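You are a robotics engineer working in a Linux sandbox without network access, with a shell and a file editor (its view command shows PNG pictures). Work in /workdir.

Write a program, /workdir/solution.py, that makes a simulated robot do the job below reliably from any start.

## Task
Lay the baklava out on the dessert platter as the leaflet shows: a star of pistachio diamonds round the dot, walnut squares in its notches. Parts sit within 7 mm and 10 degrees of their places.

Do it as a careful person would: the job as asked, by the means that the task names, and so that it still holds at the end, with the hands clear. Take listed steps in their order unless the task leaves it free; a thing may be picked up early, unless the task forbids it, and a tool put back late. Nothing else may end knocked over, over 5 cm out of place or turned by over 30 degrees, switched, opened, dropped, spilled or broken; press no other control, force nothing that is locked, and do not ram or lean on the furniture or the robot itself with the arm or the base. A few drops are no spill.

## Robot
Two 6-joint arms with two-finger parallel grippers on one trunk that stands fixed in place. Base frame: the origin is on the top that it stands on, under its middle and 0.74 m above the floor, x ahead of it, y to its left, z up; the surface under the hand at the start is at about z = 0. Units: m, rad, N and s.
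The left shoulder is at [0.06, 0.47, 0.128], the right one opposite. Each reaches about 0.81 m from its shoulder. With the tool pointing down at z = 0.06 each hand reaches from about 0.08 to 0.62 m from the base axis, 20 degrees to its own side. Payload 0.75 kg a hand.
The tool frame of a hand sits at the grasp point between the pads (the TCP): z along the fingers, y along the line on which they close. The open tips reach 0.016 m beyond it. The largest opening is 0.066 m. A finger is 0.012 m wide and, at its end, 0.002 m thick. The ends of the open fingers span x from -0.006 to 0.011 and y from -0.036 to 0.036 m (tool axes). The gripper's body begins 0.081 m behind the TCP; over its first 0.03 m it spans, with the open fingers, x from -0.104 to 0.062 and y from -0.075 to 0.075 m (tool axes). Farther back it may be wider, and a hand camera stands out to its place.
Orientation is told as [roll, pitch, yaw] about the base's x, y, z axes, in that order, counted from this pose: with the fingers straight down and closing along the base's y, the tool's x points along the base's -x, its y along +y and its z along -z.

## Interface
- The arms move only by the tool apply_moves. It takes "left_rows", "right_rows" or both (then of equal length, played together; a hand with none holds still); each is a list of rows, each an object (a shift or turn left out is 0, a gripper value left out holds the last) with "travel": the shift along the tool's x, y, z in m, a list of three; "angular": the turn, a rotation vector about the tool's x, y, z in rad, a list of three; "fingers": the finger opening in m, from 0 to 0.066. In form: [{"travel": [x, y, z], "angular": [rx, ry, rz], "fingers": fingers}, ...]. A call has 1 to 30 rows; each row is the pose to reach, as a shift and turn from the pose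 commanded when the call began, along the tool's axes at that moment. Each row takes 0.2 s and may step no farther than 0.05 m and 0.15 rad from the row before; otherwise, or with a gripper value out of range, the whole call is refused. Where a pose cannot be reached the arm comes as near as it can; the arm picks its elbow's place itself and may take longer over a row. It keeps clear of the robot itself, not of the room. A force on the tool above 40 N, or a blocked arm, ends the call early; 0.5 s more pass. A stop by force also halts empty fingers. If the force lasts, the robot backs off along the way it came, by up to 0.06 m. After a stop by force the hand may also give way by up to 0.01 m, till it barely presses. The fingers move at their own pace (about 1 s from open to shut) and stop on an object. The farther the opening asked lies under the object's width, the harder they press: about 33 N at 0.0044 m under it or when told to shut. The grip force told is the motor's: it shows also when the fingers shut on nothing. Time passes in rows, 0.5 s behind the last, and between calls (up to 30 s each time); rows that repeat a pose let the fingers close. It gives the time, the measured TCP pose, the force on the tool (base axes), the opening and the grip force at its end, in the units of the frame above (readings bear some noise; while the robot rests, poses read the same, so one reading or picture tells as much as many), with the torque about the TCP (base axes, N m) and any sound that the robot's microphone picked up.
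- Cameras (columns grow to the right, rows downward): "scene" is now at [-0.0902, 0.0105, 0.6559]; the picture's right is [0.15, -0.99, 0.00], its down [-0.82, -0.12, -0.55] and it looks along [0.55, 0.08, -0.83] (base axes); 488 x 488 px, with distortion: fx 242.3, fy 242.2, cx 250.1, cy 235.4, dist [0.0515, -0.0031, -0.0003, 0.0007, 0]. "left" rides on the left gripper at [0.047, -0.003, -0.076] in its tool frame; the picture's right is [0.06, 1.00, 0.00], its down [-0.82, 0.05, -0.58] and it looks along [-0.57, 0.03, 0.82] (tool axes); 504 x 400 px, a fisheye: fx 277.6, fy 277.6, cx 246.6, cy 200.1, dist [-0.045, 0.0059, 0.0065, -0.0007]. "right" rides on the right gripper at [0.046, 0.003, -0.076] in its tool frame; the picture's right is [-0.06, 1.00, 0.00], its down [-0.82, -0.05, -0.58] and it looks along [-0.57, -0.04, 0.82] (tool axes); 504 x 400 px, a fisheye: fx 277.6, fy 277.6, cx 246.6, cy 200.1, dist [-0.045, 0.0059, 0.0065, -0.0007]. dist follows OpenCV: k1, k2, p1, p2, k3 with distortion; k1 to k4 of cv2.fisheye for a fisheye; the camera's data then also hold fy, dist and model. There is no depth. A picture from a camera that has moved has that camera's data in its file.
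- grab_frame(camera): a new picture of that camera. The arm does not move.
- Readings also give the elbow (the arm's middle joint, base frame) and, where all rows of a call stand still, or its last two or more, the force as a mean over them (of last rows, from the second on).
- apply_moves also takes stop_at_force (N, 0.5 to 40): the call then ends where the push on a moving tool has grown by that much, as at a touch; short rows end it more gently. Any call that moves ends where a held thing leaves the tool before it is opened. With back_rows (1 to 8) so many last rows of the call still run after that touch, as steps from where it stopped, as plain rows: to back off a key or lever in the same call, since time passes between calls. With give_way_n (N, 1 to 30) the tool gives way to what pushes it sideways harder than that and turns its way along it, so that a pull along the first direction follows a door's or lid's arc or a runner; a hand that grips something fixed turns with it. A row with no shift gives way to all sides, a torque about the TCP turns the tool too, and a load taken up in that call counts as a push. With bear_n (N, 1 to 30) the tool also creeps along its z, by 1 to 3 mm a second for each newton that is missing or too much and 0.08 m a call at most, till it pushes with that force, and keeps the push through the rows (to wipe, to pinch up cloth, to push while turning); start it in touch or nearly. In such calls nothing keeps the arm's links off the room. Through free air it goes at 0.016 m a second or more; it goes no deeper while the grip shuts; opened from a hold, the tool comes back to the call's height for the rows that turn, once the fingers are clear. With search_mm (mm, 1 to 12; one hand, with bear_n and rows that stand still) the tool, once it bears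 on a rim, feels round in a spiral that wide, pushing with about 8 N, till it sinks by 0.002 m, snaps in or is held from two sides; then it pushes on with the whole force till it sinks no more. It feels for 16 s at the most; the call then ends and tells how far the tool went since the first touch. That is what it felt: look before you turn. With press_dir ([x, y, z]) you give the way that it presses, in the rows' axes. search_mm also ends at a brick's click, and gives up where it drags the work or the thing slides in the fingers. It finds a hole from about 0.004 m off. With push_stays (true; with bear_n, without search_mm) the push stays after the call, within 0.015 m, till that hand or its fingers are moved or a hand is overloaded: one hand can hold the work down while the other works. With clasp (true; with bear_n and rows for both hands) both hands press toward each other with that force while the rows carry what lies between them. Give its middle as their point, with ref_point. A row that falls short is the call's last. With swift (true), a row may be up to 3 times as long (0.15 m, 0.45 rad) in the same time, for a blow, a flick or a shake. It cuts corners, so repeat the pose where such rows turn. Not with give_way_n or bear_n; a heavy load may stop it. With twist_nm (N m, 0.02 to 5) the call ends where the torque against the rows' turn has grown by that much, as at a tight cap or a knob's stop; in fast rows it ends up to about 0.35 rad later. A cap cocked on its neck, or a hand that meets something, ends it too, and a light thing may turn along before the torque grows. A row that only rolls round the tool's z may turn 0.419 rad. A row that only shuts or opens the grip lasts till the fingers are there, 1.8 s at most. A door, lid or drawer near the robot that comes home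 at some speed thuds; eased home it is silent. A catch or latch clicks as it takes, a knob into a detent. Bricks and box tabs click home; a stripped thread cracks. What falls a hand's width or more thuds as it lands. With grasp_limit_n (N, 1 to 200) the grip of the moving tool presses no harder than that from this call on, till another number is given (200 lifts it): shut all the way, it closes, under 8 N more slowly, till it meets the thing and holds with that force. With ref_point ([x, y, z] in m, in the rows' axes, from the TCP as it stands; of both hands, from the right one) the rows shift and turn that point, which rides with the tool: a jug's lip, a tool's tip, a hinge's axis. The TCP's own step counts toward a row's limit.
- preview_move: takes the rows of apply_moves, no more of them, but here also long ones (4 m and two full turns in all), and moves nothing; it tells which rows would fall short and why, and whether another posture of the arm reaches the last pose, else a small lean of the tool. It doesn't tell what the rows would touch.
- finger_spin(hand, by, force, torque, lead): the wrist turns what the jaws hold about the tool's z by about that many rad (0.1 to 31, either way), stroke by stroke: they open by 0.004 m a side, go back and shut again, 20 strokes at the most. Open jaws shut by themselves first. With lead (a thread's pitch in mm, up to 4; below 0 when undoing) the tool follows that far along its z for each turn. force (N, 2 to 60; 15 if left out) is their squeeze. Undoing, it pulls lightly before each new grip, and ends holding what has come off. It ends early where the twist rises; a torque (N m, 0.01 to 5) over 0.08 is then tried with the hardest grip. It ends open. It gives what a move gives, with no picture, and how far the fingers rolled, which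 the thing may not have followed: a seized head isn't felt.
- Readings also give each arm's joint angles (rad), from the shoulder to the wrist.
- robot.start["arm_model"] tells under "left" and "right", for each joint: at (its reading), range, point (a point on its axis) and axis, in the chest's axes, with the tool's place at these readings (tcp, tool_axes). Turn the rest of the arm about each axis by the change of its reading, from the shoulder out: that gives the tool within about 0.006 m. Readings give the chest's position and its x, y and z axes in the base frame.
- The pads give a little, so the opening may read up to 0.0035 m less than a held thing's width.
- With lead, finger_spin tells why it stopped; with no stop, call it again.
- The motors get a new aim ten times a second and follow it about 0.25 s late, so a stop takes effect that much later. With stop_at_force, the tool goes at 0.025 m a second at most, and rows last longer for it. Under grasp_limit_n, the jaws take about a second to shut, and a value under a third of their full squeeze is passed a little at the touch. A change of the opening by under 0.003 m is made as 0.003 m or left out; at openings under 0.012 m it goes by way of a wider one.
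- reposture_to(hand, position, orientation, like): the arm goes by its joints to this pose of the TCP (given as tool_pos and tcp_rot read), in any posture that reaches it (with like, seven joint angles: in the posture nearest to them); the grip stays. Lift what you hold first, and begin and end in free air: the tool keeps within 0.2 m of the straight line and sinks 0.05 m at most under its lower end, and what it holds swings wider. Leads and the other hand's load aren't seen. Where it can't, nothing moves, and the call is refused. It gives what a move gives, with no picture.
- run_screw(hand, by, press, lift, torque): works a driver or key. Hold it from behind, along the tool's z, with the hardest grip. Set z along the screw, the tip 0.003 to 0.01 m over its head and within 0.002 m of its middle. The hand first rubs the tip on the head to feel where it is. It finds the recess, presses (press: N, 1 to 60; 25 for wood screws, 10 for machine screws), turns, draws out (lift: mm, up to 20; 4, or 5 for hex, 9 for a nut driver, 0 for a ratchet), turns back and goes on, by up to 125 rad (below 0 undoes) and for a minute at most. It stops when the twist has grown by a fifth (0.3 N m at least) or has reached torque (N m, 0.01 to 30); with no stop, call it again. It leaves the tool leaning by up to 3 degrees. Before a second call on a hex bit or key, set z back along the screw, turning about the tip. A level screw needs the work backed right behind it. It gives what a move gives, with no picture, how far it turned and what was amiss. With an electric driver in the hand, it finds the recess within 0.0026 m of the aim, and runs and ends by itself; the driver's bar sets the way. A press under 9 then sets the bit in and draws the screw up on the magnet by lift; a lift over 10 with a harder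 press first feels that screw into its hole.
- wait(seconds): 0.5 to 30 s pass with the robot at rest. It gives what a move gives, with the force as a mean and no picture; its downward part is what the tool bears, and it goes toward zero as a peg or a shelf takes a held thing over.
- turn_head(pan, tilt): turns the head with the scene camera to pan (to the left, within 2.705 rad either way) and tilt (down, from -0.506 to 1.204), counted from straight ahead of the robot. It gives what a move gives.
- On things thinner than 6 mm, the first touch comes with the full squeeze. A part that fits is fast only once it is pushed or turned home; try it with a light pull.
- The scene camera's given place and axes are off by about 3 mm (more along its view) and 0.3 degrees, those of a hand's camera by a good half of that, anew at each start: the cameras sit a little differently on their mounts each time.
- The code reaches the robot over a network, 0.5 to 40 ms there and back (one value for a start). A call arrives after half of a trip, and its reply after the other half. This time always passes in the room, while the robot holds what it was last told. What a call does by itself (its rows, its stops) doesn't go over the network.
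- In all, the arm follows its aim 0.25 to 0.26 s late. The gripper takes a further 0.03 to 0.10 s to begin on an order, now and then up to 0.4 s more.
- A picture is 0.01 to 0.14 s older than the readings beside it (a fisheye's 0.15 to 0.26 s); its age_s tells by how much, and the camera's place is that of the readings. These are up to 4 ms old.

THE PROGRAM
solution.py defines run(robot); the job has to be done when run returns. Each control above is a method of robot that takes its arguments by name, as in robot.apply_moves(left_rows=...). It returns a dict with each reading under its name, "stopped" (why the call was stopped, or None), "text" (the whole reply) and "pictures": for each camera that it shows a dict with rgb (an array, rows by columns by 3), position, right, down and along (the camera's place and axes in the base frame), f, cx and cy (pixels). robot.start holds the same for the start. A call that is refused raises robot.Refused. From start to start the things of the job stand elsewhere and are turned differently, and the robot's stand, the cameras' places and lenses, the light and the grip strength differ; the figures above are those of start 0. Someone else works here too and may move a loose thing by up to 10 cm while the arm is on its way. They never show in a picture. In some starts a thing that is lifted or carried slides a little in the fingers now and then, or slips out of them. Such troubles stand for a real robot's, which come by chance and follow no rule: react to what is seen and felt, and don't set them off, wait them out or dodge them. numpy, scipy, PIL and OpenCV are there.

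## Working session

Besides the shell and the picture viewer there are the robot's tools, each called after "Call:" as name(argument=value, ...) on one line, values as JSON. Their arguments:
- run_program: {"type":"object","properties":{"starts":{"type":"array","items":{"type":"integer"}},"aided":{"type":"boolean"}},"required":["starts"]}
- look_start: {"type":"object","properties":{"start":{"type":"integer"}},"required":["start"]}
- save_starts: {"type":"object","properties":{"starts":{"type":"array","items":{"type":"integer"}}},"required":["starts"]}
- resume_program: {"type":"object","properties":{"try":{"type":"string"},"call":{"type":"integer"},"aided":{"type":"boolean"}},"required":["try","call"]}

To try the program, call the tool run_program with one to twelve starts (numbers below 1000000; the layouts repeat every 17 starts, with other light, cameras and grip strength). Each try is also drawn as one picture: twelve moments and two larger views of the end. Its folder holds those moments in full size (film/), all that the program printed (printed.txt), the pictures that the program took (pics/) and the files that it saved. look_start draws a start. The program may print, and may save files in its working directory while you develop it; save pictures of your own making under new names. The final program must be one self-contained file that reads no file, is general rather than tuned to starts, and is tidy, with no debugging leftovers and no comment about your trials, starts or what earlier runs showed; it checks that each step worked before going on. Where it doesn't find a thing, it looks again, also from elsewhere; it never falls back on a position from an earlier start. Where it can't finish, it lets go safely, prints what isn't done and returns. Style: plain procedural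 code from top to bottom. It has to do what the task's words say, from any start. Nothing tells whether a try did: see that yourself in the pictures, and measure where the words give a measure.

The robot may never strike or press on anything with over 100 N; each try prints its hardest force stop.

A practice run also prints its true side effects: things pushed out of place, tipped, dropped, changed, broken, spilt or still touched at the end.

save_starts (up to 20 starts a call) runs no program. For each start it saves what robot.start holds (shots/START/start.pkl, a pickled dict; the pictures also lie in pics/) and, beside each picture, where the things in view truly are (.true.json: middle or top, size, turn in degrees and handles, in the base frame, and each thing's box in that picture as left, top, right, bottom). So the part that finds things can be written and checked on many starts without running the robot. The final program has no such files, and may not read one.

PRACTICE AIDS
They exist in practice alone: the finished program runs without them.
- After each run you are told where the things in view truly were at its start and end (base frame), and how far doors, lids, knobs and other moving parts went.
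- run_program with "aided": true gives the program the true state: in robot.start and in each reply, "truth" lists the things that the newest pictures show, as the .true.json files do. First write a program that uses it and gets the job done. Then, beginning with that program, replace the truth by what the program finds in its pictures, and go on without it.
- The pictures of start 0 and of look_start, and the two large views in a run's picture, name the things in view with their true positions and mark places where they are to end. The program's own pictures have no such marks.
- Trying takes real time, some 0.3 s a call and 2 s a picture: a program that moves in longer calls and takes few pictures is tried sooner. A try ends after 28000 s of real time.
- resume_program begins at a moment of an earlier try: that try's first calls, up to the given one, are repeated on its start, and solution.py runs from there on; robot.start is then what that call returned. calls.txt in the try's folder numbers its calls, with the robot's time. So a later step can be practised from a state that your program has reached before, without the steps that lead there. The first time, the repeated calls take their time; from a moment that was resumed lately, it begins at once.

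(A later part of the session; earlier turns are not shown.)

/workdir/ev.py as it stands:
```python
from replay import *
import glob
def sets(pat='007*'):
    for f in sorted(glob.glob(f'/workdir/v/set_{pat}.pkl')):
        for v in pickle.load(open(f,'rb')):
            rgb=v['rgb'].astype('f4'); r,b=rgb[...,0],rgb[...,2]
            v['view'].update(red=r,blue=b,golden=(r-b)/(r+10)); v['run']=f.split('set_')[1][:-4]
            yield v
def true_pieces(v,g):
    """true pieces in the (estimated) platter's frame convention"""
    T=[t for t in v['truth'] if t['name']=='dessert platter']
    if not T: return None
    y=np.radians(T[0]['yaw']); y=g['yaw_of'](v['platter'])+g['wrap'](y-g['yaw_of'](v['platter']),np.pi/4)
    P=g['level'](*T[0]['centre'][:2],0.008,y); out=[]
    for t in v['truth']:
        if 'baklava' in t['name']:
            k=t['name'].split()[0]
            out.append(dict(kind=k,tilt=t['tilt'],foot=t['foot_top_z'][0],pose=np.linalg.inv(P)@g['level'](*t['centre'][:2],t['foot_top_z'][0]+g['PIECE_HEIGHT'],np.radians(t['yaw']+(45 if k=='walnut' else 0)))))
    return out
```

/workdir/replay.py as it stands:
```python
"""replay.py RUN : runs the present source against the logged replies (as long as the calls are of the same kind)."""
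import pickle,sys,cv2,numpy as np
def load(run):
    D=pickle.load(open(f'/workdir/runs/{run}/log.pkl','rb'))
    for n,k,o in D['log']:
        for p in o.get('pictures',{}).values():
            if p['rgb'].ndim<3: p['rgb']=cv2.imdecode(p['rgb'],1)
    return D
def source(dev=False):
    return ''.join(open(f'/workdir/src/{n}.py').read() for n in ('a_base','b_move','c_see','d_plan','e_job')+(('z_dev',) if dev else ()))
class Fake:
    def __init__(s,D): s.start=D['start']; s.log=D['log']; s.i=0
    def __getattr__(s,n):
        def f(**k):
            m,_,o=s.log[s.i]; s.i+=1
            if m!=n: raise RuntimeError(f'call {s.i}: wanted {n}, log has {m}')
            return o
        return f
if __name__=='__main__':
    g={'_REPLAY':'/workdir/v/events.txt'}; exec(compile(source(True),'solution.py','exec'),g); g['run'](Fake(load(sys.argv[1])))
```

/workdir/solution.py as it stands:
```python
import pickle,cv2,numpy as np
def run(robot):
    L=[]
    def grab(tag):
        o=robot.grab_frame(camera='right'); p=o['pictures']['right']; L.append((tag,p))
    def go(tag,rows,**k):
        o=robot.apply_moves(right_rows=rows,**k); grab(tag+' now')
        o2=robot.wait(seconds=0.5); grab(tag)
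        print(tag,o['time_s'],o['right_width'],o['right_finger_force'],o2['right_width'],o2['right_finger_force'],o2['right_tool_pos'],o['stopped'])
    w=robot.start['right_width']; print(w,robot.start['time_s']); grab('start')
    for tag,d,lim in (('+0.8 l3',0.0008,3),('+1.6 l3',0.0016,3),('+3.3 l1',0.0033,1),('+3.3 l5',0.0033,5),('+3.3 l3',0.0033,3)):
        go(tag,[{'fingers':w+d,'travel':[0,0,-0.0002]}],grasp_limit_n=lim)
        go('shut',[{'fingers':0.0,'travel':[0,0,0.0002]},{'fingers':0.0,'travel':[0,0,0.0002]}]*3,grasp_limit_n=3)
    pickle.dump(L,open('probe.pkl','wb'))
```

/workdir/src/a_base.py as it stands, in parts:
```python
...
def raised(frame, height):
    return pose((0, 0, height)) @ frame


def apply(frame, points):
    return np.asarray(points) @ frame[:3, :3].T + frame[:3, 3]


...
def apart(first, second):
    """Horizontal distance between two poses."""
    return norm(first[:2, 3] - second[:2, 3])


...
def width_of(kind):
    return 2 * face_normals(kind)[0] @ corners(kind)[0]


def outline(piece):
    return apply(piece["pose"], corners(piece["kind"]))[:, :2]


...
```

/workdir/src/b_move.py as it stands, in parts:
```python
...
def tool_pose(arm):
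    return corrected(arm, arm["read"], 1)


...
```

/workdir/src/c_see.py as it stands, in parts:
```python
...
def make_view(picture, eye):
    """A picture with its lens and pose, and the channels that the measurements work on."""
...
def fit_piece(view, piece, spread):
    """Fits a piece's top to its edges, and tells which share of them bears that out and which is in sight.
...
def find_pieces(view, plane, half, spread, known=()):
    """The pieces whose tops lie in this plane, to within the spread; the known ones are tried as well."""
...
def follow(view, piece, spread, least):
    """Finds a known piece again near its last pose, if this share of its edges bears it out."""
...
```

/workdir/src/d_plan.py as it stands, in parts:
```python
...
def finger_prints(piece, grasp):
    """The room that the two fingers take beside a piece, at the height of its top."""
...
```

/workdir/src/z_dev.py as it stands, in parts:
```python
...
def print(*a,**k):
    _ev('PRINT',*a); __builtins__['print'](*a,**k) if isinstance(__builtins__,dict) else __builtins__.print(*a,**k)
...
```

Call:
resume_program(try="008_start1", call=311, aided=true)

```text
start 1: the program ran to its end; ended at 554 s after 41 calls; force stops 0; side effects: baklava square is still touched; picture: runs/009_start1/film.png
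truly, at the start (base frame, m): dessert platter middle [0.292, -0.044, 0.008], turned 89.0 degrees; pistachio baklava middle [0.212, 0.322, 0.018], turned -93.0 degrees; pistachio baklava middle [0.202, 0.217, 0.018], turned -95.0 degrees; pistachio baklava middle [0.283, 0.319, 0.018], turned -98.0 degrees; pistachio baklava middle [0.278, 0.209, 0.018], turned -96.0 degrees; pistachio baklava middle [0.36, 0.314, 0.018], turned -90.0 degrees; pistachio baklava middle [0.351, 0.205, 0.018], turned -94.0 degrees; pistachio baklava middle [0.43, 0.309, 0.018], turned -93.0 degrees; pistachio baklava middle [0.427, 0.203, 0.018], turned -98.0 degrees; walnut baklava middle [0.239, -0.304, 0.018], turned -96.0 degrees; walnut baklava middle [0.235, -0.387, 0.018], turned -98.0 degrees; walnut baklava middle [0.31, -0.308, 0.018], turned -93.0 degrees; walnut baklava middle [0.306, -0.389, 0.018], turned -95.0 degrees; walnut baklava middle [0.385, -0.312, 0.018], turned -97.0 degrees; walnut baklava middle [0.381, -0.394, 0.018], turned -90.0 degrees; walnut baklava middle [0.459, -0.314, 0.018], turned -90.0 degrees
truly, at the end (base frame, m): dessert platter middle [0.292, -0.044, 0.008], turned 89.0 degrees; pistachio baklava middle [0.325, -0.013, 0.022], turned -135.0 degrees; pistachio baklava middle [0.259, -0.076, 0.022], turned -136.0 degrees; pistachio baklava middle [0.326, -0.073, 0.022], turned -46.0 degrees; pistachio baklava middle [0.292, -0.09, 0.022], turned -91.0 degrees; pistachio baklava middle [0.295, -0.001, 0.022], turned -92.0 degrees; pistachio baklava middle [0.248, -0.044, 0.022], turned 180.0 degrees; pistachio baklava middle [0.259, -0.014, 0.022], turned 135.0 degrees; pistachio baklava middle [0.336, -0.046, 0.022], turned -1.0 degrees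; walnut baklava middle [0.368, -0.013, 0.022], turned 157.0 degrees; walnut baklava middle [0.235, -0.387, 0.018], turned -98.0 degrees; walnut baklava middle [0.261, 0.029, 0.022], turned -23.0 degrees; walnut baklava middle [0.306, -0.389, 0.018], turned -95.0 degrees; walnut baklava middle [0.214, -0.074, 0.022], turned -23.0 degrees; walnut baklava middle [0.381, -0.394, 0.018], turned -90.0 degrees; walnut baklava middle [0.321, -0.123, 0.022], turned -114.0 degrees
0.0416 529.0
+0.8 l3 530.3 0.0432 0.0 0.0432 0.1 [0.3191, -0.1169, 0.039] None
shut 533.2 0.0414 2.7 0.0414 2.6 [0.3192, -0.117, 0.0389] None
+1.6 l3 535.0 0.0414 2.9 0.0414 2.8 [0.3193, -0.117, 0.0389] None
shut 537.7 0.0414 3.0 0.0414 2.9 [0.3193, -0.1171, 0.0388] None
+3.3 l1 539.9 0.0444 0.1 0.0444 0.1 [0.3193, -0.1174, 0.0385] None
shut 542.9 0.0416 2.8 0.0416 2.2 [0.3193, -0.1176, 0.0384] None
+3.3 l5 545.1 0.0444 0.1 0.0444 0.1 [0.3192, -0.1179, 0.0381] None
shut 548.0 0.0416 1.2 0.0416 2.1 [0.3193, -0.118, 0.0381] None
+3.3 l3 550.3 0.0444 0.0 0.0444 0.1 [0.3193, -0.1182, 0.0378] None
shut 553.2 0.0416 2.8 0.0416 2.5 [0.3192, -0.1185, 0.0378] None
```

```bash
cd /workdir && cat > d3.py <<'EOF'
from replay import *
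exec(source())
L=pickle.load(open(f'runs/{sys.argv[1]}/probe.pkl','rb'))
V=pickle.load(open('v/set_008_start1.pkl','rb')); v=[v for v in V if v['i']==312][0]; arm=v['arm']
eye=v['view']['eye']; P=None; ims=[]
for tag,p in L:
    view=make_view(p,eye)
    pcs=find_pieces(view,raised(v['platter'],PIECE_HEIGHT),0.13,NEARLY_LEVEL,P or [])
    if P is None: P=sorted([q for q in pcs if apart(q['pose'],tool_pose(arm))<0.075],key=lambda q:apart(q['pose'],tool_pose(arm)))
    y=tool_pose(arm)[:3,1]
    d=[round(float((fit_piece(view,q,ON_LEVEL)['pose']-q['pose'])[:3,3]@y*1000),1) for q in P]
    g=p['rgb'].astype(float).max(2); row=g[150]; 
    xs=np.where(g[143:160,:250].mean(0)<70)[0]
    a=g[:,150].copy(); e=np.argmax(a[100:220]<90)+100; f=(a[e-1]-90)/(a[e-1]-a[e]+1e-9)+e-1
    print(tag,round(p['age_s'],2),'pieces',d,'left finger edge row',round(f,2))
    ims.append(cv2.putText(cv2.resize(p['rgb'][70:220,160:380,::-1].copy(),None,fx=2,fy=2),tag,(5,20),0,0.7,(0,255,0),2))
cv2.imwrite('v/a.png',np.vstack([np.hstack([ims[i] for i in r]) for r in ((0,2,4),(9,10,18))]))
EOF
python3 d3.py 009_start1
```

```text
start 0.16 pieces [0.0, -0.0, -0.0, -0.0] left finger edge row 162.2
+0.8 l3 now 0.18 pieces [0.5, 0.6, -2.0, -0.5] left finger edge row 159.79
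+0.8 l3 0.16 pieces [0.4, 0.6, 0.6, -1.8] left finger edge row 160.81
shut now 0.17 pieces [-0.1, 0.6, 0.7, -1.8] left finger edge row 161.64
shut 0.19 pieces [-0.1, 0.6, 0.5, -2.6] left finger edge row 161.7
+1.6 l3 now 0.17 pieces [-0.1, 0.5, 0.3, -2.0] left finger edge row 161.74
+1.6 l3 0.16 pieces [-0.1, 0.6, -2.0, -2.8] left finger edge row 161.53
shut now 0.18 pieces [-0.1, 0.6, 0.4, -2.0] left finger edge row 161.64
shut 0.16 pieces [-0.1, 0.5, 0.6, -1.5] left finger edge row 161.59
+3.3 l1 now 0.17 pieces [-0.0, 0.6, -1.6, -1.3] left finger edge row 160.32
+3.3 l1 0.19 pieces [0.1, 0.7, -1.5, -2.0] left finger edge row 159.98
shut now 0.18 pieces [-0.2, 0.9, 1.4, -0.3] left finger edge row 161.31
shut 0.16 pieces [-0.2, 0.9, -1.5, -0.3] left finger edge row 161.53
+3.3 l5 now 0.18 pieces [0.2, 1.1, -1.3, -1.9] left finger edge row 160.64
+3.3 l5 0.19 pieces [0.0, 1.2, -0.9, -1.4] left finger edge row 159.85
shut now 0.17 pieces [-0.2, 1.3, -0.9, -2.5] left finger edge row 161.42
shut 0.18 pieces [-0.2, 1.4, -0.9, -1.3] left finger edge row 161.5
+3.3 l3 now 0.17 pieces [0.2, 1.5, -0.8, -1.2] left finger edge row 160.35
+3.3 l3 0.19 pieces [0.1, 1.6, -0.7, -0.5] left finger edge row 159.96
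shut now 0.16 pieces [-0.3, 2.0, -0.5, -0.1] left finger edge row 161.34
shut 0.18 pieces [-0.3, 2.0, -0.5, -0.2] left finger edge row 161.12
```

View /workdir/v/a.png

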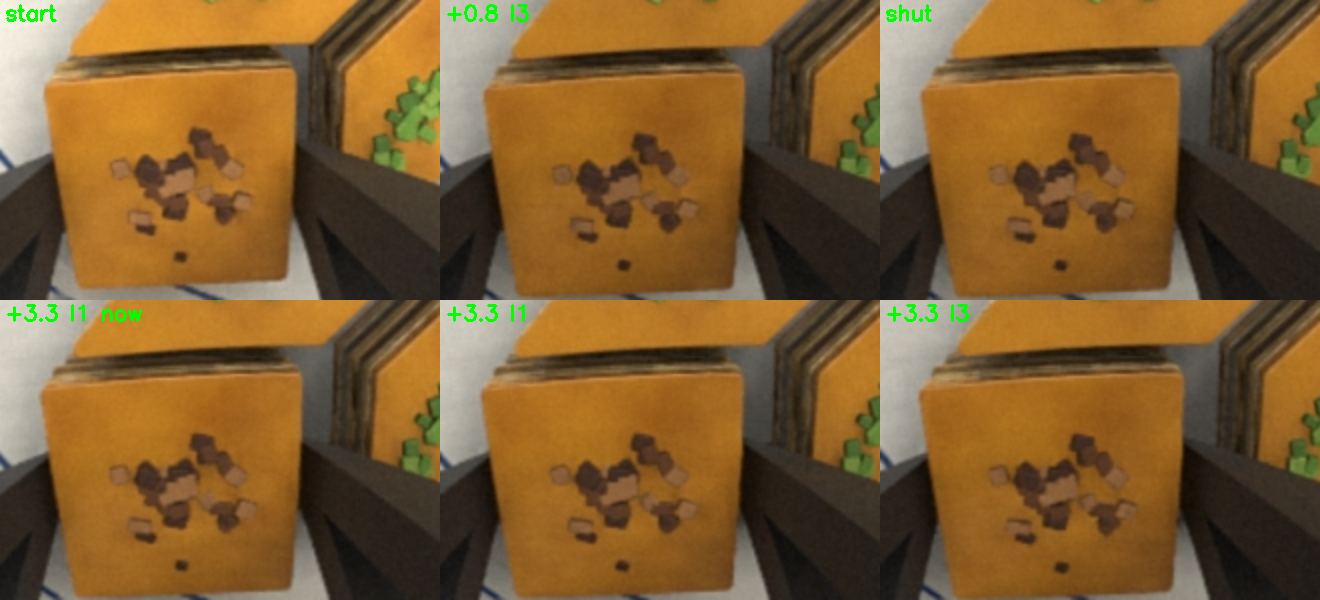

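```bash
cd /workdir && cat > d4.py <<'EOF'
from ev import *
exec(source())
rows=[]
for v in sets('008*'):
    a=v['arm']
    if not v['ok'] or a['opening']>0.0425: continue
    T=true_pieces(v,globals())
    if not T: continue
    tp=inv(v['platter'])@tool_pose(a); t=min(T,key=lambda t:norm((t['pose']-tp)[:3,3]))
    if abs(a['opening']-width_of(t['kind']))>0.0016 or t['foot']>0.0135: continue
    f=follow(v['view'],dict(t,pose=v['platter']@t['pose']),IN_HAND,0.5)
    if not f: continue
    grasp=inv(f['pose'])@tool_pose(a); h=(f['pose'][2,3]-FLOOR_Z-PIECE_HEIGHT)*1000
    depth=-apply(grasp,(PAD_X,0,TIP_Z))[2]*1000
    N=[]
    for o in T:
        if o is t or apart(o['pose'],t['pose'])>0.07: continue
        g=fit_piece(v['view'],dict(o,pose=v['platter']@o['pose']),ON_LEVEL)
        N.append(g if g['support']>0.3 else dict(o,pose=v['platter']@o['pose'],support=0))
    if not N: continue
    TIP_THICKNESS=0; FINGER_TAPER=0.001
    gs=[min((gap(p,outline(n))*1000,n['support']) for n in N) for p in finger_prints(f,grasp)]
    g=min(gs)
    if g[0]<13: rows.append((g[0],max(gs)[0],depth-h,h,(t['foot']-0.008)*1000,np.degrees(np.arcsin(grasp[2,0])),g[1],v['run'][4:],v['i'],t['kind'][0]))
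for r in sorted(rows): print('gap %.1f other %.1f  finger depth %.1f  high %.1f true %.0f lean %.0f sup %.2f'%r[:7],*r[7:])
EOF
python3 d4.py
```

```text
gap -1.0 other 9.8  finger depth -2.4  high 3.2 true -1 lean 1 sup 0.92 start0 323 p
gap 0.5 other 6.8  finger depth 0.7  high 3.1 true 0 lean -0 sup 0.67 start1 350 p
gap 1.7 other 9.3  finger depth 7.1  high 3.3 true 1 lean 2 sup 0.34 start16 212 p
gap 1.7 other 6.4  finger depth 6.5  high 1.9 true 0 lean 1 sup 0.42 start5 167 p
gap 1.7 other 9.9  finger depth 7.3  high 2.7 true 1 lean 2 sup 0.38 start16 214 p
gap 1.7 other 8.7  finger depth -35.3  high 5.1 true 0 lean 1 sup 0.81 start0 318 p
gap 1.7 other 6.4  finger depth 6.3  high 2.4 true 0 lean 1 sup 0.45 start5 165 p
gap 1.8 other 8.1  finger depth 7.3  high 3.4 true 1 lean 1 sup 0.00 start16 206 p
gap 1.9 other 8.7  finger depth -12.8  high 3.8 true 0 lean 0 sup 0.88 start0 321 p
gap 2.0 other 4.5  finger depth 5.2  high 4.9 true 0 lean 2 sup 0.78 start1 388 p
gap 2.2 other 5.0  finger depth 4.0  high 5.4 true 0 lean 2 sup 0.80 start1 386 p
gap 2.3 other 7.3  finger depth 2.5  high 0.7 true 0 lean -1 sup 0.38 start5 203 p
gap 2.4 other 8.3  finger depth 7.5  high 3.2 true 0 lean 1 sup 0.38 start16 208 p
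gap 2.5 other 6.9  finger depth -36.0  high 4.1 true 0 lean 0 sup 0.58 start1 346 p
gap 2.5 other 3.9  finger depth 2.0  high 2.5 true 0 lean -1 sup 0.52 start1 361 p
gap 2.6 other 3.7  finger depth 1.8  high 2.9 true 0 lean -1 sup 0.56 start1 359 p
gap 2.8 other 7.9  finger depth 3.2  high 1.7 true 0 lean -0 sup 0.47 start5 205 p
gap 2.9 other 8.2  finger depth 3.0  high 2.0 true 0 lean 1 sup 0.41 start5 209 p
gap 3.0 other 7.3  finger depth 6.3  high 1.6 true 0 lean 0 sup 0.38 start1 128 p
gap 3.1 other 3.6  finger depth 6.0  high 3.5 true 0 lean 2 sup 0.75 start1 394 p
gap 3.1 other 6.3  finger depth 8.3  high 1.1 true 0 lean 1 sup 0.36 start16 165 p
gap 3.2 other 8.6  finger depth 7.1  high 2.2 true 0 lean 1 sup 0.47 start0 173 p
gap 3.3 other 3.3  finger depth 5.6  high 3.5 true 0 lean 2 sup 0.75 start1 392 p
gap 3.3 other 7.5  finger depth 7.3  high 1.5 true 0 lean 1 sup 0.47 start1 218 p
gap 3.3 other 8.7  finger depth 7.3  high 1.9 true 0 lean 1 sup 0.45 start0 175 p
gap 3.5 other 9.4  finger depth 8.5  high 3.0 true 0 lean -5 sup 0.48 start16 245 p
gap 3.5 other 9.3  finger depth 8.3  high 3.2 true 0 lean -5 sup 0.47 start16 243 p
gap 3.5 other 8.1  finger depth 6.2  high 1.3 true 0 lean -0 sup 0.45 start0 130 p
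gap 3.7 other 6.7  finger depth 6.2  high 1.0 true 0 lean -1 sup 1.00 start0 151 p
gap 3.8 other 8.1  finger depth 7.8  high 0.9 true 0 lean -2 sup 1.00 start5 127 p
gap 3.8 other 8.7  finger depth 6.3  high 0.6 true 0 lean -1 sup 1.00 start5 123 p
gap 3.9 other 5.7  finger depth 3.8  high 1.8 true 0 lean -1 sup 0.58 start1 469 p
gap 3.9 other 8.8  finger depth 9.2  high 1.2 true 0 lean 2 sup 0.38 start16 218 p
gap 4.0 other 6.4  finger depth 7.3  high 1.7 true 0 lean 1 sup 0.42 start16 271 p
gap 4.0 other 5.4  finger depth 7.3  high 1.2 true 0 lean 0 sup 0.39 start1 199 p
gap 4.1 other 7.2  finger depth 6.3  high 1.4 true 0 lean 0 sup 0.42 start1 175 p
gap 4.1 other 9.5  finger depth -6.9  high 9.6 true 5 lean -0 sup 0.47 start0 194 p
gap 4.1 other 7.2  finger depth 5.3  high 2.1 true 0 lean 1 sup 0.52 start0 208 p
gap 4.1 other 6.8  finger depth 5.8  high 2.3 true 0 lean 1 sup 0.45 start0 210 p
gap 4.3 other 8.1  finger depth 7.1  high 1.7 true 0 lean -0 sup 0.45 start5 146 p
gap 4.3 other 9.3  finger depth 8.1  high 1.4 true 0 lean -5 sup 0.45 start16 249 p
gap 4.4 other 7.8  finger depth 4.3  high 2.9 true 0 lean 1 sup 0.44 start5 458 p
gap 4.4 other 11.5  finger depth 3.3  high 2.9 true 0 lean -1 sup 0.45 start0 199 p
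gap 4.4 other 8.0  finger depth 5.8  high 3.2 true 0 lean 3 sup 0.42 start5 466 p
gap 4.4 other 9.5  finger depth 5.6  high 3.0 true 0 lean 3 sup 0.42 start5 464 p
gap 4.4 other 11.9  finger depth 4.8  high 2.5 true 0 lean -1 sup 0.48 start0 201 p
gap 4.5 other 16.0  finger depth 7.7  high -0.0 true 0 lean 0 sup 0.00 start0 257 w
gap 4.5 other 15.9  finger depth 6.4  high 0.4 true 0 lean 3 sup 0.00 start16 338 w
gap 4.5 other 7.9  finger depth 4.9  high 2.8 true 0 lean 2 sup 0.45 start5 460 p
gap 4.6 other 16.5  finger depth 5.7  high 1.0 true 0 lean -1 sup 0.00 start0 400 w
gap 4.7 other 5.3  finger depth 5.5  high 0.4 true 0 lean -0 sup 0.88 start5 359 p
gap 4.8 other 5.8  finger depth 5.6  high 1.6 true 0 lean 1 sup 0.58 start5 413 p
gap 5.1 other 6.5  finger depth 2.3  high 2.7 true 0 lean -1 sup 0.92 start5 503 p
gap 5.1 other 6.4  finger depth 2.0  high 2.9 true 0 lean -1 sup 0.94 start5 501 p
gap 5.1 other 15.5  finger depth 4.4  high 2.8 true 2 lean 0 sup 0.52 start0 305 w
gap 5.2 other 15.2  finger depth 7.2  high 0.1 true 0 lean 1 sup 0.31 start16 291 w
gap 5.6 other 6.2  finger depth -12.6  high 4.1 true 0 lean 0 sup 0.66 start1 348 p
gap 5.7 other 6.8  finger depth 3.8  high 2.3 true 0 lean 0 sup 0.53 start0 351 p
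gap 5.7 other 6.7  finger depth 3.9  high 2.4 true 0 lean 1 sup 0.52 start0 353 p
gap 5.8 other 14.0  finger depth 7.7  high -0.5 true 0 lean -0 sup 0.00 start1 415 w
gap 6.0 other 16.7  finger depth 6.8  high 0.4 true 0 lean 0 sup 0.42 start0 307 w
gap 6.0 other 13.3  finger depth 8.8  high -0.2 true 0 lean 2 sup 0.00 start1 417 w
gap 6.1 other 13.8  finger depth 5.3  high 1.8 true 0 lean -16 sup 0.00 start5 382 w
gap 6.1 other 18.5  finger depth 6.1  high 0.5 true 0 lean 5 sup 0.00 start1 290 w
gap 6.1 other 14.4  finger depth 7.1  high 0.9 true 0 lean 3 sup 0.00 start1 337 w
gap 6.2 other 20.7  finger depth 6.5  high -0.0 true 0 lean 4 sup 0.00 start1 286 w
gap 6.3 other 16.0  finger depth 6.9  high 0.3 true 0 lean 1 sup 0.50 start0 312 w
gap 6.3 other 16.8  finger depth 5.6  high 1.6 true 0 lean -17 sup 0.00 start5 387 w
gap 6.3 other 16.3  finger depth 6.2  high 1.1 true 0 lean -17 sup 0.00 start5 389 w
gap 6.4 other 6.4  finger depth 5.1  high 0.8 true 0 lean -1 sup 0.81 start0 373 p
gap 6.5 other 15.7  finger depth 2.5  high 4.4 true 4 lean 2 sup 0.00 start16 311 w
gap 6.5 other 16.3  finger depth 7.2  high 0.1 true 0 lean 3 sup 0.00 start5 250 w
gap 6.5 other 6.6  finger depth -2.3  high 2.9 true 1 lean 1 sup 0.44 start1 464 p
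gap 6.6 other 17.5  finger depth 4.9  high 0.7 true 0 lean 1 sup 0.53 start5 317 w
gap 6.6 other 18.8  finger depth 5.7  high -0.3 true 0 lean 1 sup 0.55 start1 247 w
gap 6.7 other 17.8  finger depth 6.1  high 0.6 true 0 lean 0 sup 0.50 start16 361 w
gap 6.7 other 7.7  finger depth 8.6  high 1.2 true 0 lean 2 sup 0.44 start5 275 w
gap 7.7 other 16.1  finger depth 8.0  high 1.2 true 0 lean 3 sup 0.00 start16 315 w
gap 7.9 other 13.1  finger depth 6.7  high 2.4 true 0 lean 3 sup 0.00 start16 313 w
gap 8.0 other 16.5  finger depth 5.3  high 0.3 true 0 lean -17 sup 0.00 start5 336 w
gap 8.9 other 16.9  finger depth 7.7  high 0.6 true 0 lean 2 sup 0.56 start1 312 w
gap 8.9 other 9.7  finger depth 7.1  high 2.3 true 1 lean 3 sup 0.50 start5 281 w
gap 9.1 other 15.6  finger depth 6.8  high 0.3 true 0 lean -7 sup 0.48 start16 383 w
gap 9.4 other 10.4  finger depth 6.3  high 2.7 true 1 lean 3 sup 0.52 start5 279 w
gap 9.6 other 10.2  finger depth 7.6  high 1.7 true 0 lean -2 sup 0.47 start5 270 w
gap 11.0 other 40.9  finger depth 7.7  high 0.1 true 0 lean 3 sup 0.00 start5 295 w
gap 11.5 other 19.9  finger depth 6.4  high -0.0 true 0 lean 1 sup 0.50 start1 268 w
gap 11.9 other 14.9  finger depth 6.4  high 1.6 true 0 lean -4 sup 0.62 start5 435 w
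gap 12.1 other 23.5  finger depth 7.2  high 0.2 true 0 lean 1 sup 0.34 start1 111 p
gap 12.4 other 41.9  finger depth 8.2  high 0.5 true 0 lean 2 sup 0.00 start5 300 w
gap 12.8 other 13.1  finger depth 7.6  high 1.1 true 0 lean 3 sup 0.47 start0 233 w
gap 12.8 other 14.4  finger depth 7.1  high 0.8 true 0 lean 4 sup 0.41 start0 278 w
```

```bash
cd /workdir && ls && wc -l src/* && cat src/a_base.py src/b_move.py
```

```text
Q.pkl
__pycache__
build.sh
d1.py
d2.py
d3.py
d4.py
e1.py
e2.py
e3.py
ed.py
ev.py
geo.py
kin.py
leaf.py
lib0.py
m1.py
m2.py
m3.py
m4.py
m5.py
m6.py
m7.py
m8.py
mkset.py
mv.py
pics
replay.py
ringfit.py
runs
shots
show.py
sm.py
solution.py
src
src_007
start0
t1.py
t2.py
t3.py
t4.py
t5.py
t6.py
v
views.py
  148 src/a_base.py
  217 src/b_move.py
  341 src/c_see.py
  144 src/d_plan.py
  362 src/e_job.py
   64 src/z_dev.py
 1276 total
"""Lays baklava out on the dessert platter: a star of eight pistachio diamonds round the dot and
eight walnut squares in its notches, in the order of the leaflet.

Poses are 4 x 4 matrices. A piece's frame sits in the middle of its top, with x along its long
diagonal. The platter's frame sits on its dot, with x along a point of the star.
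"""
import cv2
import numpy as np
from numpy.linalg import inv, norm
from scipy.ndimage import gaussian_filter1d, map_coordinates, minimum_filter1d, uniform_filter1d
from scipy.spatial.transform import Rotation

# The things (m).
HALF_DIAGONALS = {"pistachio": (0.0377, 0.0156), "walnut": (0.0297, 0.0297)}
SYMMETRY = {"pistachio": np.pi, "walnut": np.pi / 2}
PIECE_HEIGHT = 0.0256
TRAY_TOPS = 0.004 + PIECE_HEIGHT
FLOOR_Z = 0.008
RING_RADIUS = 0.115
RIM_RADIUS = 0.1492
RIM_RISE = 0.008

# The key pattern on the platter's rim: two of its waves (per turn), from 0.129 m outward, mm by mm.
RIM_WAVES = {56: np.array([1, 4, 8, 4, -3, 0, 4, 5, -1j, -4j, -5j, 2j, 3j, -2j, -13j, -4j]) / 20,
             32: np.array([1, 2, 4, 4, 3, 4, 7, 8, 8, 8, 6, 4, 3, 3, 2, 0]) / 20}
RIM_WAVES_TURN = np.radians(-0.6)

# The leaflet: kind, distance from the dot and directions (degrees) of each step's pieces.
STEPS = [("pistachio", 0.0427, (0, 90, 180, 270)),
         ("pistachio", 0.0427, (45, 135, 225, 315)),
         ("walnut", 0.0786, (22.5, 112.5, 202.5, 292.5)),
         ("walnut", 0.0786, (67.5, 157.5, 247.5, 337.5))]

# The fingers need more room than the leaflet's gaps, so the star is laid a little loose (m, rad).
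LOOSENESS = 0.0015
MOST_SHIFT = 0.004
BODY_ROOM = 0.003
FINGER_ROOM = 0.0027
PLACE_TOLERANCE = (0.006, np.radians(8))

# The arm and the gripper (m, N).
JOINTS = [0, 1, 3, 4, 5, 6]
TOOL_DOWN = np.diag([-1.0, 1.0, -1.0, 1.0])
WRIST_TO_TCP = 0.2
ARM_LENGTH = 0.606
FULL_OPENING = 0.066
PAD_X = 0.0038
TIP_Z = 0.0155
TIP_THICKNESS = 0.002
FINGER_TAPER = 0.35
GRIP_DEPTH = 0.0062
GRIP_FORCE = 3.0
LEAST_PLAY = 0.0013
CARRY_HEIGHT = 0.042
LINE_UP_HEIGHT = 0.012
LEANS = np.radians([0, 8, -8, 16, -16, 24, -24])
HANDOVER_COST = 1.2

# How far a fitted pose may stray from the expected one, along and about x, y and z (m, rad).
UNKNOWN = (0.02, 0.02, 0.01, 0.05, 0.05, 0.2)
ON_LEVEL = (0.02, 0.02, 0.0005, 0.005, 0.005, 0.2)
NEARLY_LEVEL = (0.02, 0.02, 0.004, 0.015, 0.015, 0.2)
IN_HAND = (0.02, 0.02, 0.003, 0.03, 0.03, 0.1)


# ---------------------------------------------------------------- geometry

def pose(position=(0, 0, 0), turn=(0, 0, 0)):
    frame = np.eye(4)
    frame[:3, :3] = cv2.Rodrigues(np.array(turn, float))[0]
    frame[:3, 3] = position
    return frame


def level(x, y, z, yaw=0.0):
    return pose((x, y, z), (0, 0, yaw))


def raised(frame, height):
    return pose((0, 0, height)) @ frame


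def apply(frame, points):
    return np.asarray(points) @ frame[:3, :3].T + frame[:3, 3]


def turn_of(frame):
    return Rotation.from_matrix(frame[:3, :3]).as_rotvec()


def difference(goal, frame):
    """The shift and the turn from one pose to another."""
    return np.r_[goal[:3, 3] - frame[:3, 3], turn_of(goal @ inv(frame))]


def yaw_of(frame):
    return np.arctan2(frame[1, 0], frame[0, 0])


def apart(first, second):
    """Horizontal distance between two poses."""
    return norm(first[:2, 3] - second[:2, 3])


def wrap(angle, period=2 * np.pi):
    return (angle + period / 2) % period - period / 2


def unit(vectors):
    return vectors / norm(vectors, axis=-1, keepdims=True)


def circle(count):
    angles = np.arange(count) * 2 * np.pi / count
    return np.c_[np.cos(angles), np.sin(angles), np.zeros(count)]


def corners(kind):
    long, short = HALF_DIAGONALS[kind]
    return np.array([[long, 0, 0], [0, short, 0], [-long, 0, 0], [0, -short, 0]])


def face_normals(kind):
    long, short = HALF_DIAGONALS[kind]
    return unit(np.array([[short, long, 0], [-short, long, 0], [-short, -long, 0], [short, -long, 0]]))


def width_of(kind):
    return 2 * face_normals(kind)[0] @ corners(kind)[0]


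def outline(piece):
    return apply(piece["pose"], corners(piece["kind"]))[:, :2]


def gap(first, second, shifts=np.zeros(2)):
    """Clear distance between two parallelograms (negative if they overlap), the first one shifted."""
    sides = np.vstack([first - np.roll(first, 1, 0), second - np.roll(second, 1, 0)])
    axes = unit(sides[:, ::-1] * [1, -1]).T
    return ((second @ axes).min(0) - (first @ axes).max(0) - shifts @ axes).max(-1)


def turned_like(kind, frame, model):
    """Of the poses that leave a piece looking the same, the one that is turned most like the model."""
    yaw = yaw_of(inv(frame) @ model)
    return frame @ level(0, 0, 0, yaw - wrap(yaw, SYMMETRY[kind]))


# ---------------------------------------------------------------- arms

def make_arm(robot, name):
    """Everything that is known about one arm; the camera's mount, tilt and drop are refined later."""
    start = robot.start
    model = start["arm_model"][name]
    chest = np.array(start["chest position"])
    tool = pose(np.array(model["tcp"]) + chest)
    tool[:3, :3] = Rotation.from_matrix(np.array(model["tool_axes"]).T).as_matrix()
    arm = {"name": name, "tool": tool,
           "at": np.array(model["at"])[JOINTS],
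           "limits": np.array(model["range"])[JOINTS],
           "points": np.array(model["point"])[JOINTS] + chest,
           "axes": unit(np.array(model["axis"])[JOINTS]),
           "shoulder": np.array(model["point"][1]) + chest,
           "tilt": np.zeros(3), "drop": 0.0, "learnt": np.zeros((2, 6)),
           "parked": False, "load": None}
    note_readings(arm, start)
    arm["mount"] = inv(arm["read"]) @ camera_pose(start["pictures"][name])
    return arm


def forward(arm, q):
    """The tool's pose and the Jacobian at these joint angles."""
    frame, points, axes = np.eye(4), [], []
    for point, axis, angle in zip(arm["points"], arm["axes"], q - arm["at"]):
        points.append(apply(frame, point))
        axes.append(frame[:3, :3] @ axis)
        frame = frame @ pose(point, axis * angle) @ pose(-point)
    frame = frame @ arm["tool"]
    return frame, np.vstack([np.cross(axes, frame[:3, 3] - points).T, np.transpose(axes)])


def inverse(arm, goal, q):
    """The joint angles near q that give the tool this pose."""
    for _ in range(40):
        frame, jacobian = forward(arm, q)
        miss = difference(goal, frame)
        if abs(miss).max() < 1e-6:
            break
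        step = np.linalg.lstsq(jacobian, miss, rcond=1e-4)[0]
        q = q + step * min(1.0, 0.3 / abs(step).max())
    return np.r_[q[:5], wrap(q[5])]


def wrist_offset(arm, tool):
    return apply(tool, (0, 0, -WRIST_TO_TCP)) - arm["shoulder"]


def azimuth(arm, tool):
    offset = wrist_offset(arm, tool)
    return np.arctan2(offset[1], offset[0])


def roll_of(arm, tool):
    return wrap(yaw_of(tool @ TOOL_DOWN) - azimuth(arm, tool))


def corrected(arm, tool, sign):
    """From the motors' reading to the true pose (sign 1) or back (sign -1)."""
    tilt = apply(level(0, 0, 0, azimuth(arm, tool)), arm["tilt"])
    frame = pose(turn=sign * tilt) @ tool
    frame[:3, 3] = tool[:3, 3] - [0, 0, sign * arm["drop"]]
    return frame


def tool_pose(arm):
    return corrected(arm, arm["read"], 1)


def in_reach(arm, tool, spare=0.0):
    """Whether the elbow, the shoulder and the wrist allow this pose, with some length to spare."""
    tool = corrected(arm, tool, -1)
    offset = wrist_offset(arm, tool)
    length = norm(offset) + spare
    if not 0.18 < length < ARM_LENGTH - 0.007:
        return False
    shoulder = np.arccos(offset[2] / length) - np.arccos(length / ARM_LENGTH)
    return shoulder < arm["limits"][1, 1] - 0.02 and abs(roll_of(arm, tool)) < 2.85 - 20 * spare


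def note_readings(arm, reply):
    """Blends the read joint angles and the read pose, which err in different ways."""
    name = arm["name"]
    turn = Rotation.from_euler("xyz", reply[name + "_tcp_rot"]).as_rotvec()
    read = pose(reply[name + "_tool_pos"], turn) @ TOOL_DOWN
    q = np.array(reply[name + "_joint angles"])[JOINTS]
    frame, jacobian = forward(arm, q)
    weighted = jacobian.T * [12, 12, 12, 0.5, 0.5, 0.5]
    arm["q"] = q + np.linalg.solve(weighted @ jacobian + np.eye(6), weighted @ difference(read, frame))
    arm["read"] = forward(arm, arm["q"])[0]
    arm["opening"] = reply[name + "_width"]


def lag(arm, q, way):
    """How far from its command each joint comes to rest after turning up (1), down (-1) or not (0).

    Gravity and friction give two edges; between them a joint doesn't move."""
    extra = norm(wrist_offset(arm, forward(arm, q)[0])[:2]) - 0.45
    up = np.array([-4.3, 6 + 26 * extra, 4 + 7 * extra, -1.5, -2, -5.2]) / 1000 + arm["learnt"][0]
    down = np.array([4.3, 29 + 80 * extra, 18 + 12 * extra, 1.5, 2, 5.2]) / 1000 + arm["learnt"][1]
    return (up + down) / 2 + way * (up - down) / 2


def set_aim(robot, arm, aim):
    """Goes to a pose by the joints, after which the commanded pose is known exactly."""
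    orientation = Rotation.from_matrix((aim @ TOOL_DOWN)[:3, :3]).as_euler("xyz")
    like = np.insert(inverse(arm, aim, arm["q"]), 2, 0.0)
    reply = robot.reposture_to(hand=arm["name"], position=aim[:3, 3].tolist(),
                               orientation=orientation.tolist(), like=like.tolist())
    arm["aim"] = aim
    note_readings(arm, reply)


def recover(robot, arm):
    """After a move that ended early: rises into free air and takes up a known command again."""
    up = arm["read"][2, :3]
    rows = [{"travel": (up * height).tolist()} for height in (0.01, 0.03, 0.05)]
    note_readings(arm, robot.apply_moves(**{arm["name"] + "_rows": rows}))
    set_aim(robot, arm, forward(arm, np.clip(arm["q"] - lag(arm, arm["q"], 0), *arm["limits"].T))[0])


def play(robot, arm, commands, openings, **options):
    """Plays joint commands as rows. Tells whether the arm went through them all."""
    arm["parked"] = False
    for first in range(0, len(commands), 24):
        aims = [forward(arm, q)[0] for q in commands[first:first + 24]]
        rows = []
        for aim, opening in zip(aims, openings[first:]):
            step = inv(arm["aim"]) @ aim
            rows.append({"travel": step[:3, 3].tolist(), "angular": turn_of(step).tolist()})
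            if opening is not None:
                rows[-1]["fingers"] = float(opening)
        reply = robot.apply_moves(**{arm["name"] + "_rows": rows}, **options)
        arm["aim"] = aims[-1]
        note_readings(arm, reply)
        off = arm["q"] - commands[first + len(aims) - 1] - lag(arm, arm["q"], 0)
        if reply["stopped"] or abs(off).max() > 0.08:
            recover(robot, arm)
            return False
    return True


def straight_path(arm, q, goal):
    """Joint angles, one set a row, that ease the tool along a straight line to the goal."""
    q_goal = inverse(arm, goal, q)
    frames = [forward(arm, between)[0] for between in np.linspace(q, q_goal, 7)]
    length = norm(goal[:3, 3] - frames[0][:3, 3])
    turn = 6 * max(norm(turn_of(inv(first) @ second)) for first, second in zip(frames, frames[1:]))
    count, paces = int(np.sqrt(length / 0.004)), np.zeros(1)
    while paces.sum() < max(length / 0.032, turn / 0.125, abs(q_goal - q)[:3].max() / 0.12, 0.1):
        count += 1
        paces = np.minimum(np.minimum(np.arange(count) + 1, count - np.arange(count)) / 3.5, 1)
    path = [q]
    for share in np.cumsum(paces) / paces.sum():
        between = q + share * (q_goal - q)
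        frame = forward(arm, between)[0]
        frame[:3, 3] = (1 - share) * frames[0][:3, 3] + share * goal[:3, 3]
        path.append(inverse(arm, frame, between))


def travel(robot, arm, *goals, opening=None, touching=False):
    """Moves the tool through these poses, leading each joint by its lag. Free moves refine that lag."""
    if not all(in_reach(arm, goal) for goal in goals):
        return False
    q, commands = arm["q"], []
    for goal in goals:
        path = straight_path(arm, q, corrected(arm, goal, -1))
        ways = np.sign(np.diff(path, axis=0)) * (np.ptp(path, axis=0) > 0.001)
        commands += [at - lag(arm, at, way) for at, way in zip(path, [ways[0], *ways])]
        q = path[-1]
    commands.append(commands[-1])
    if not play(robot, arm, commands, [opening] * len(commands)):
        return False
    if not touching:
        change = np.clip(0.45 * (arm["q"] - q), -0.003, 0.003) * np.array([ways[-1] > 0, ways[-1] < 0])
        arm["learnt"] = np.clip(arm["learnt"] + change, -0.02, 0.02)
    return True


def settle(robot, arm, *goals, within=0.0012, opening=None):
    """Travels, then repeats the last pose until the readings agree with it."""
    for _ in range(3):
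        if not travel(robot, arm, *goals, opening=opening):
            return False
        if norm(difference(goals[-1], tool_pose(arm)) * [1, 1, 0.6, 0.03, 0.03, 0.03]) < within:
            break
        goals = goals[-1:]
    return True


def set_fingers(robot, arm, opening):
    """Takes the lead off the joints, so that they don't creep, and works the fingers gently."""
    rest = arm["q"] - lag(arm, arm["q"], 0)
    return play(robot, arm, [rest, rest, rest], [None, opening, opening], grasp_limit_n=GRIP_FORCE)


def rise(robot, arm, height):
    """Lifts the tool straight up, or as far as it reaches."""
    for part in (1.0, 0.75, 0.5, 0.25):
        goal = raised(tool_pose(arm), part * height)
        if in_reach(arm, goal):
            return travel(robot, arm, goal)
    return False


def park_pose(arm):
    return level(*(arm["shoulder"][:2] + [0.26, 0]), 0.22) @ TOOL_DOWN


def park(robot, arm):
    """Takes a hand out of the other one's way and out of the scene camera's view."""
    if not arm["parked"]:
        arm["parked"] = travel(robot, arm, park_pose(arm))
```

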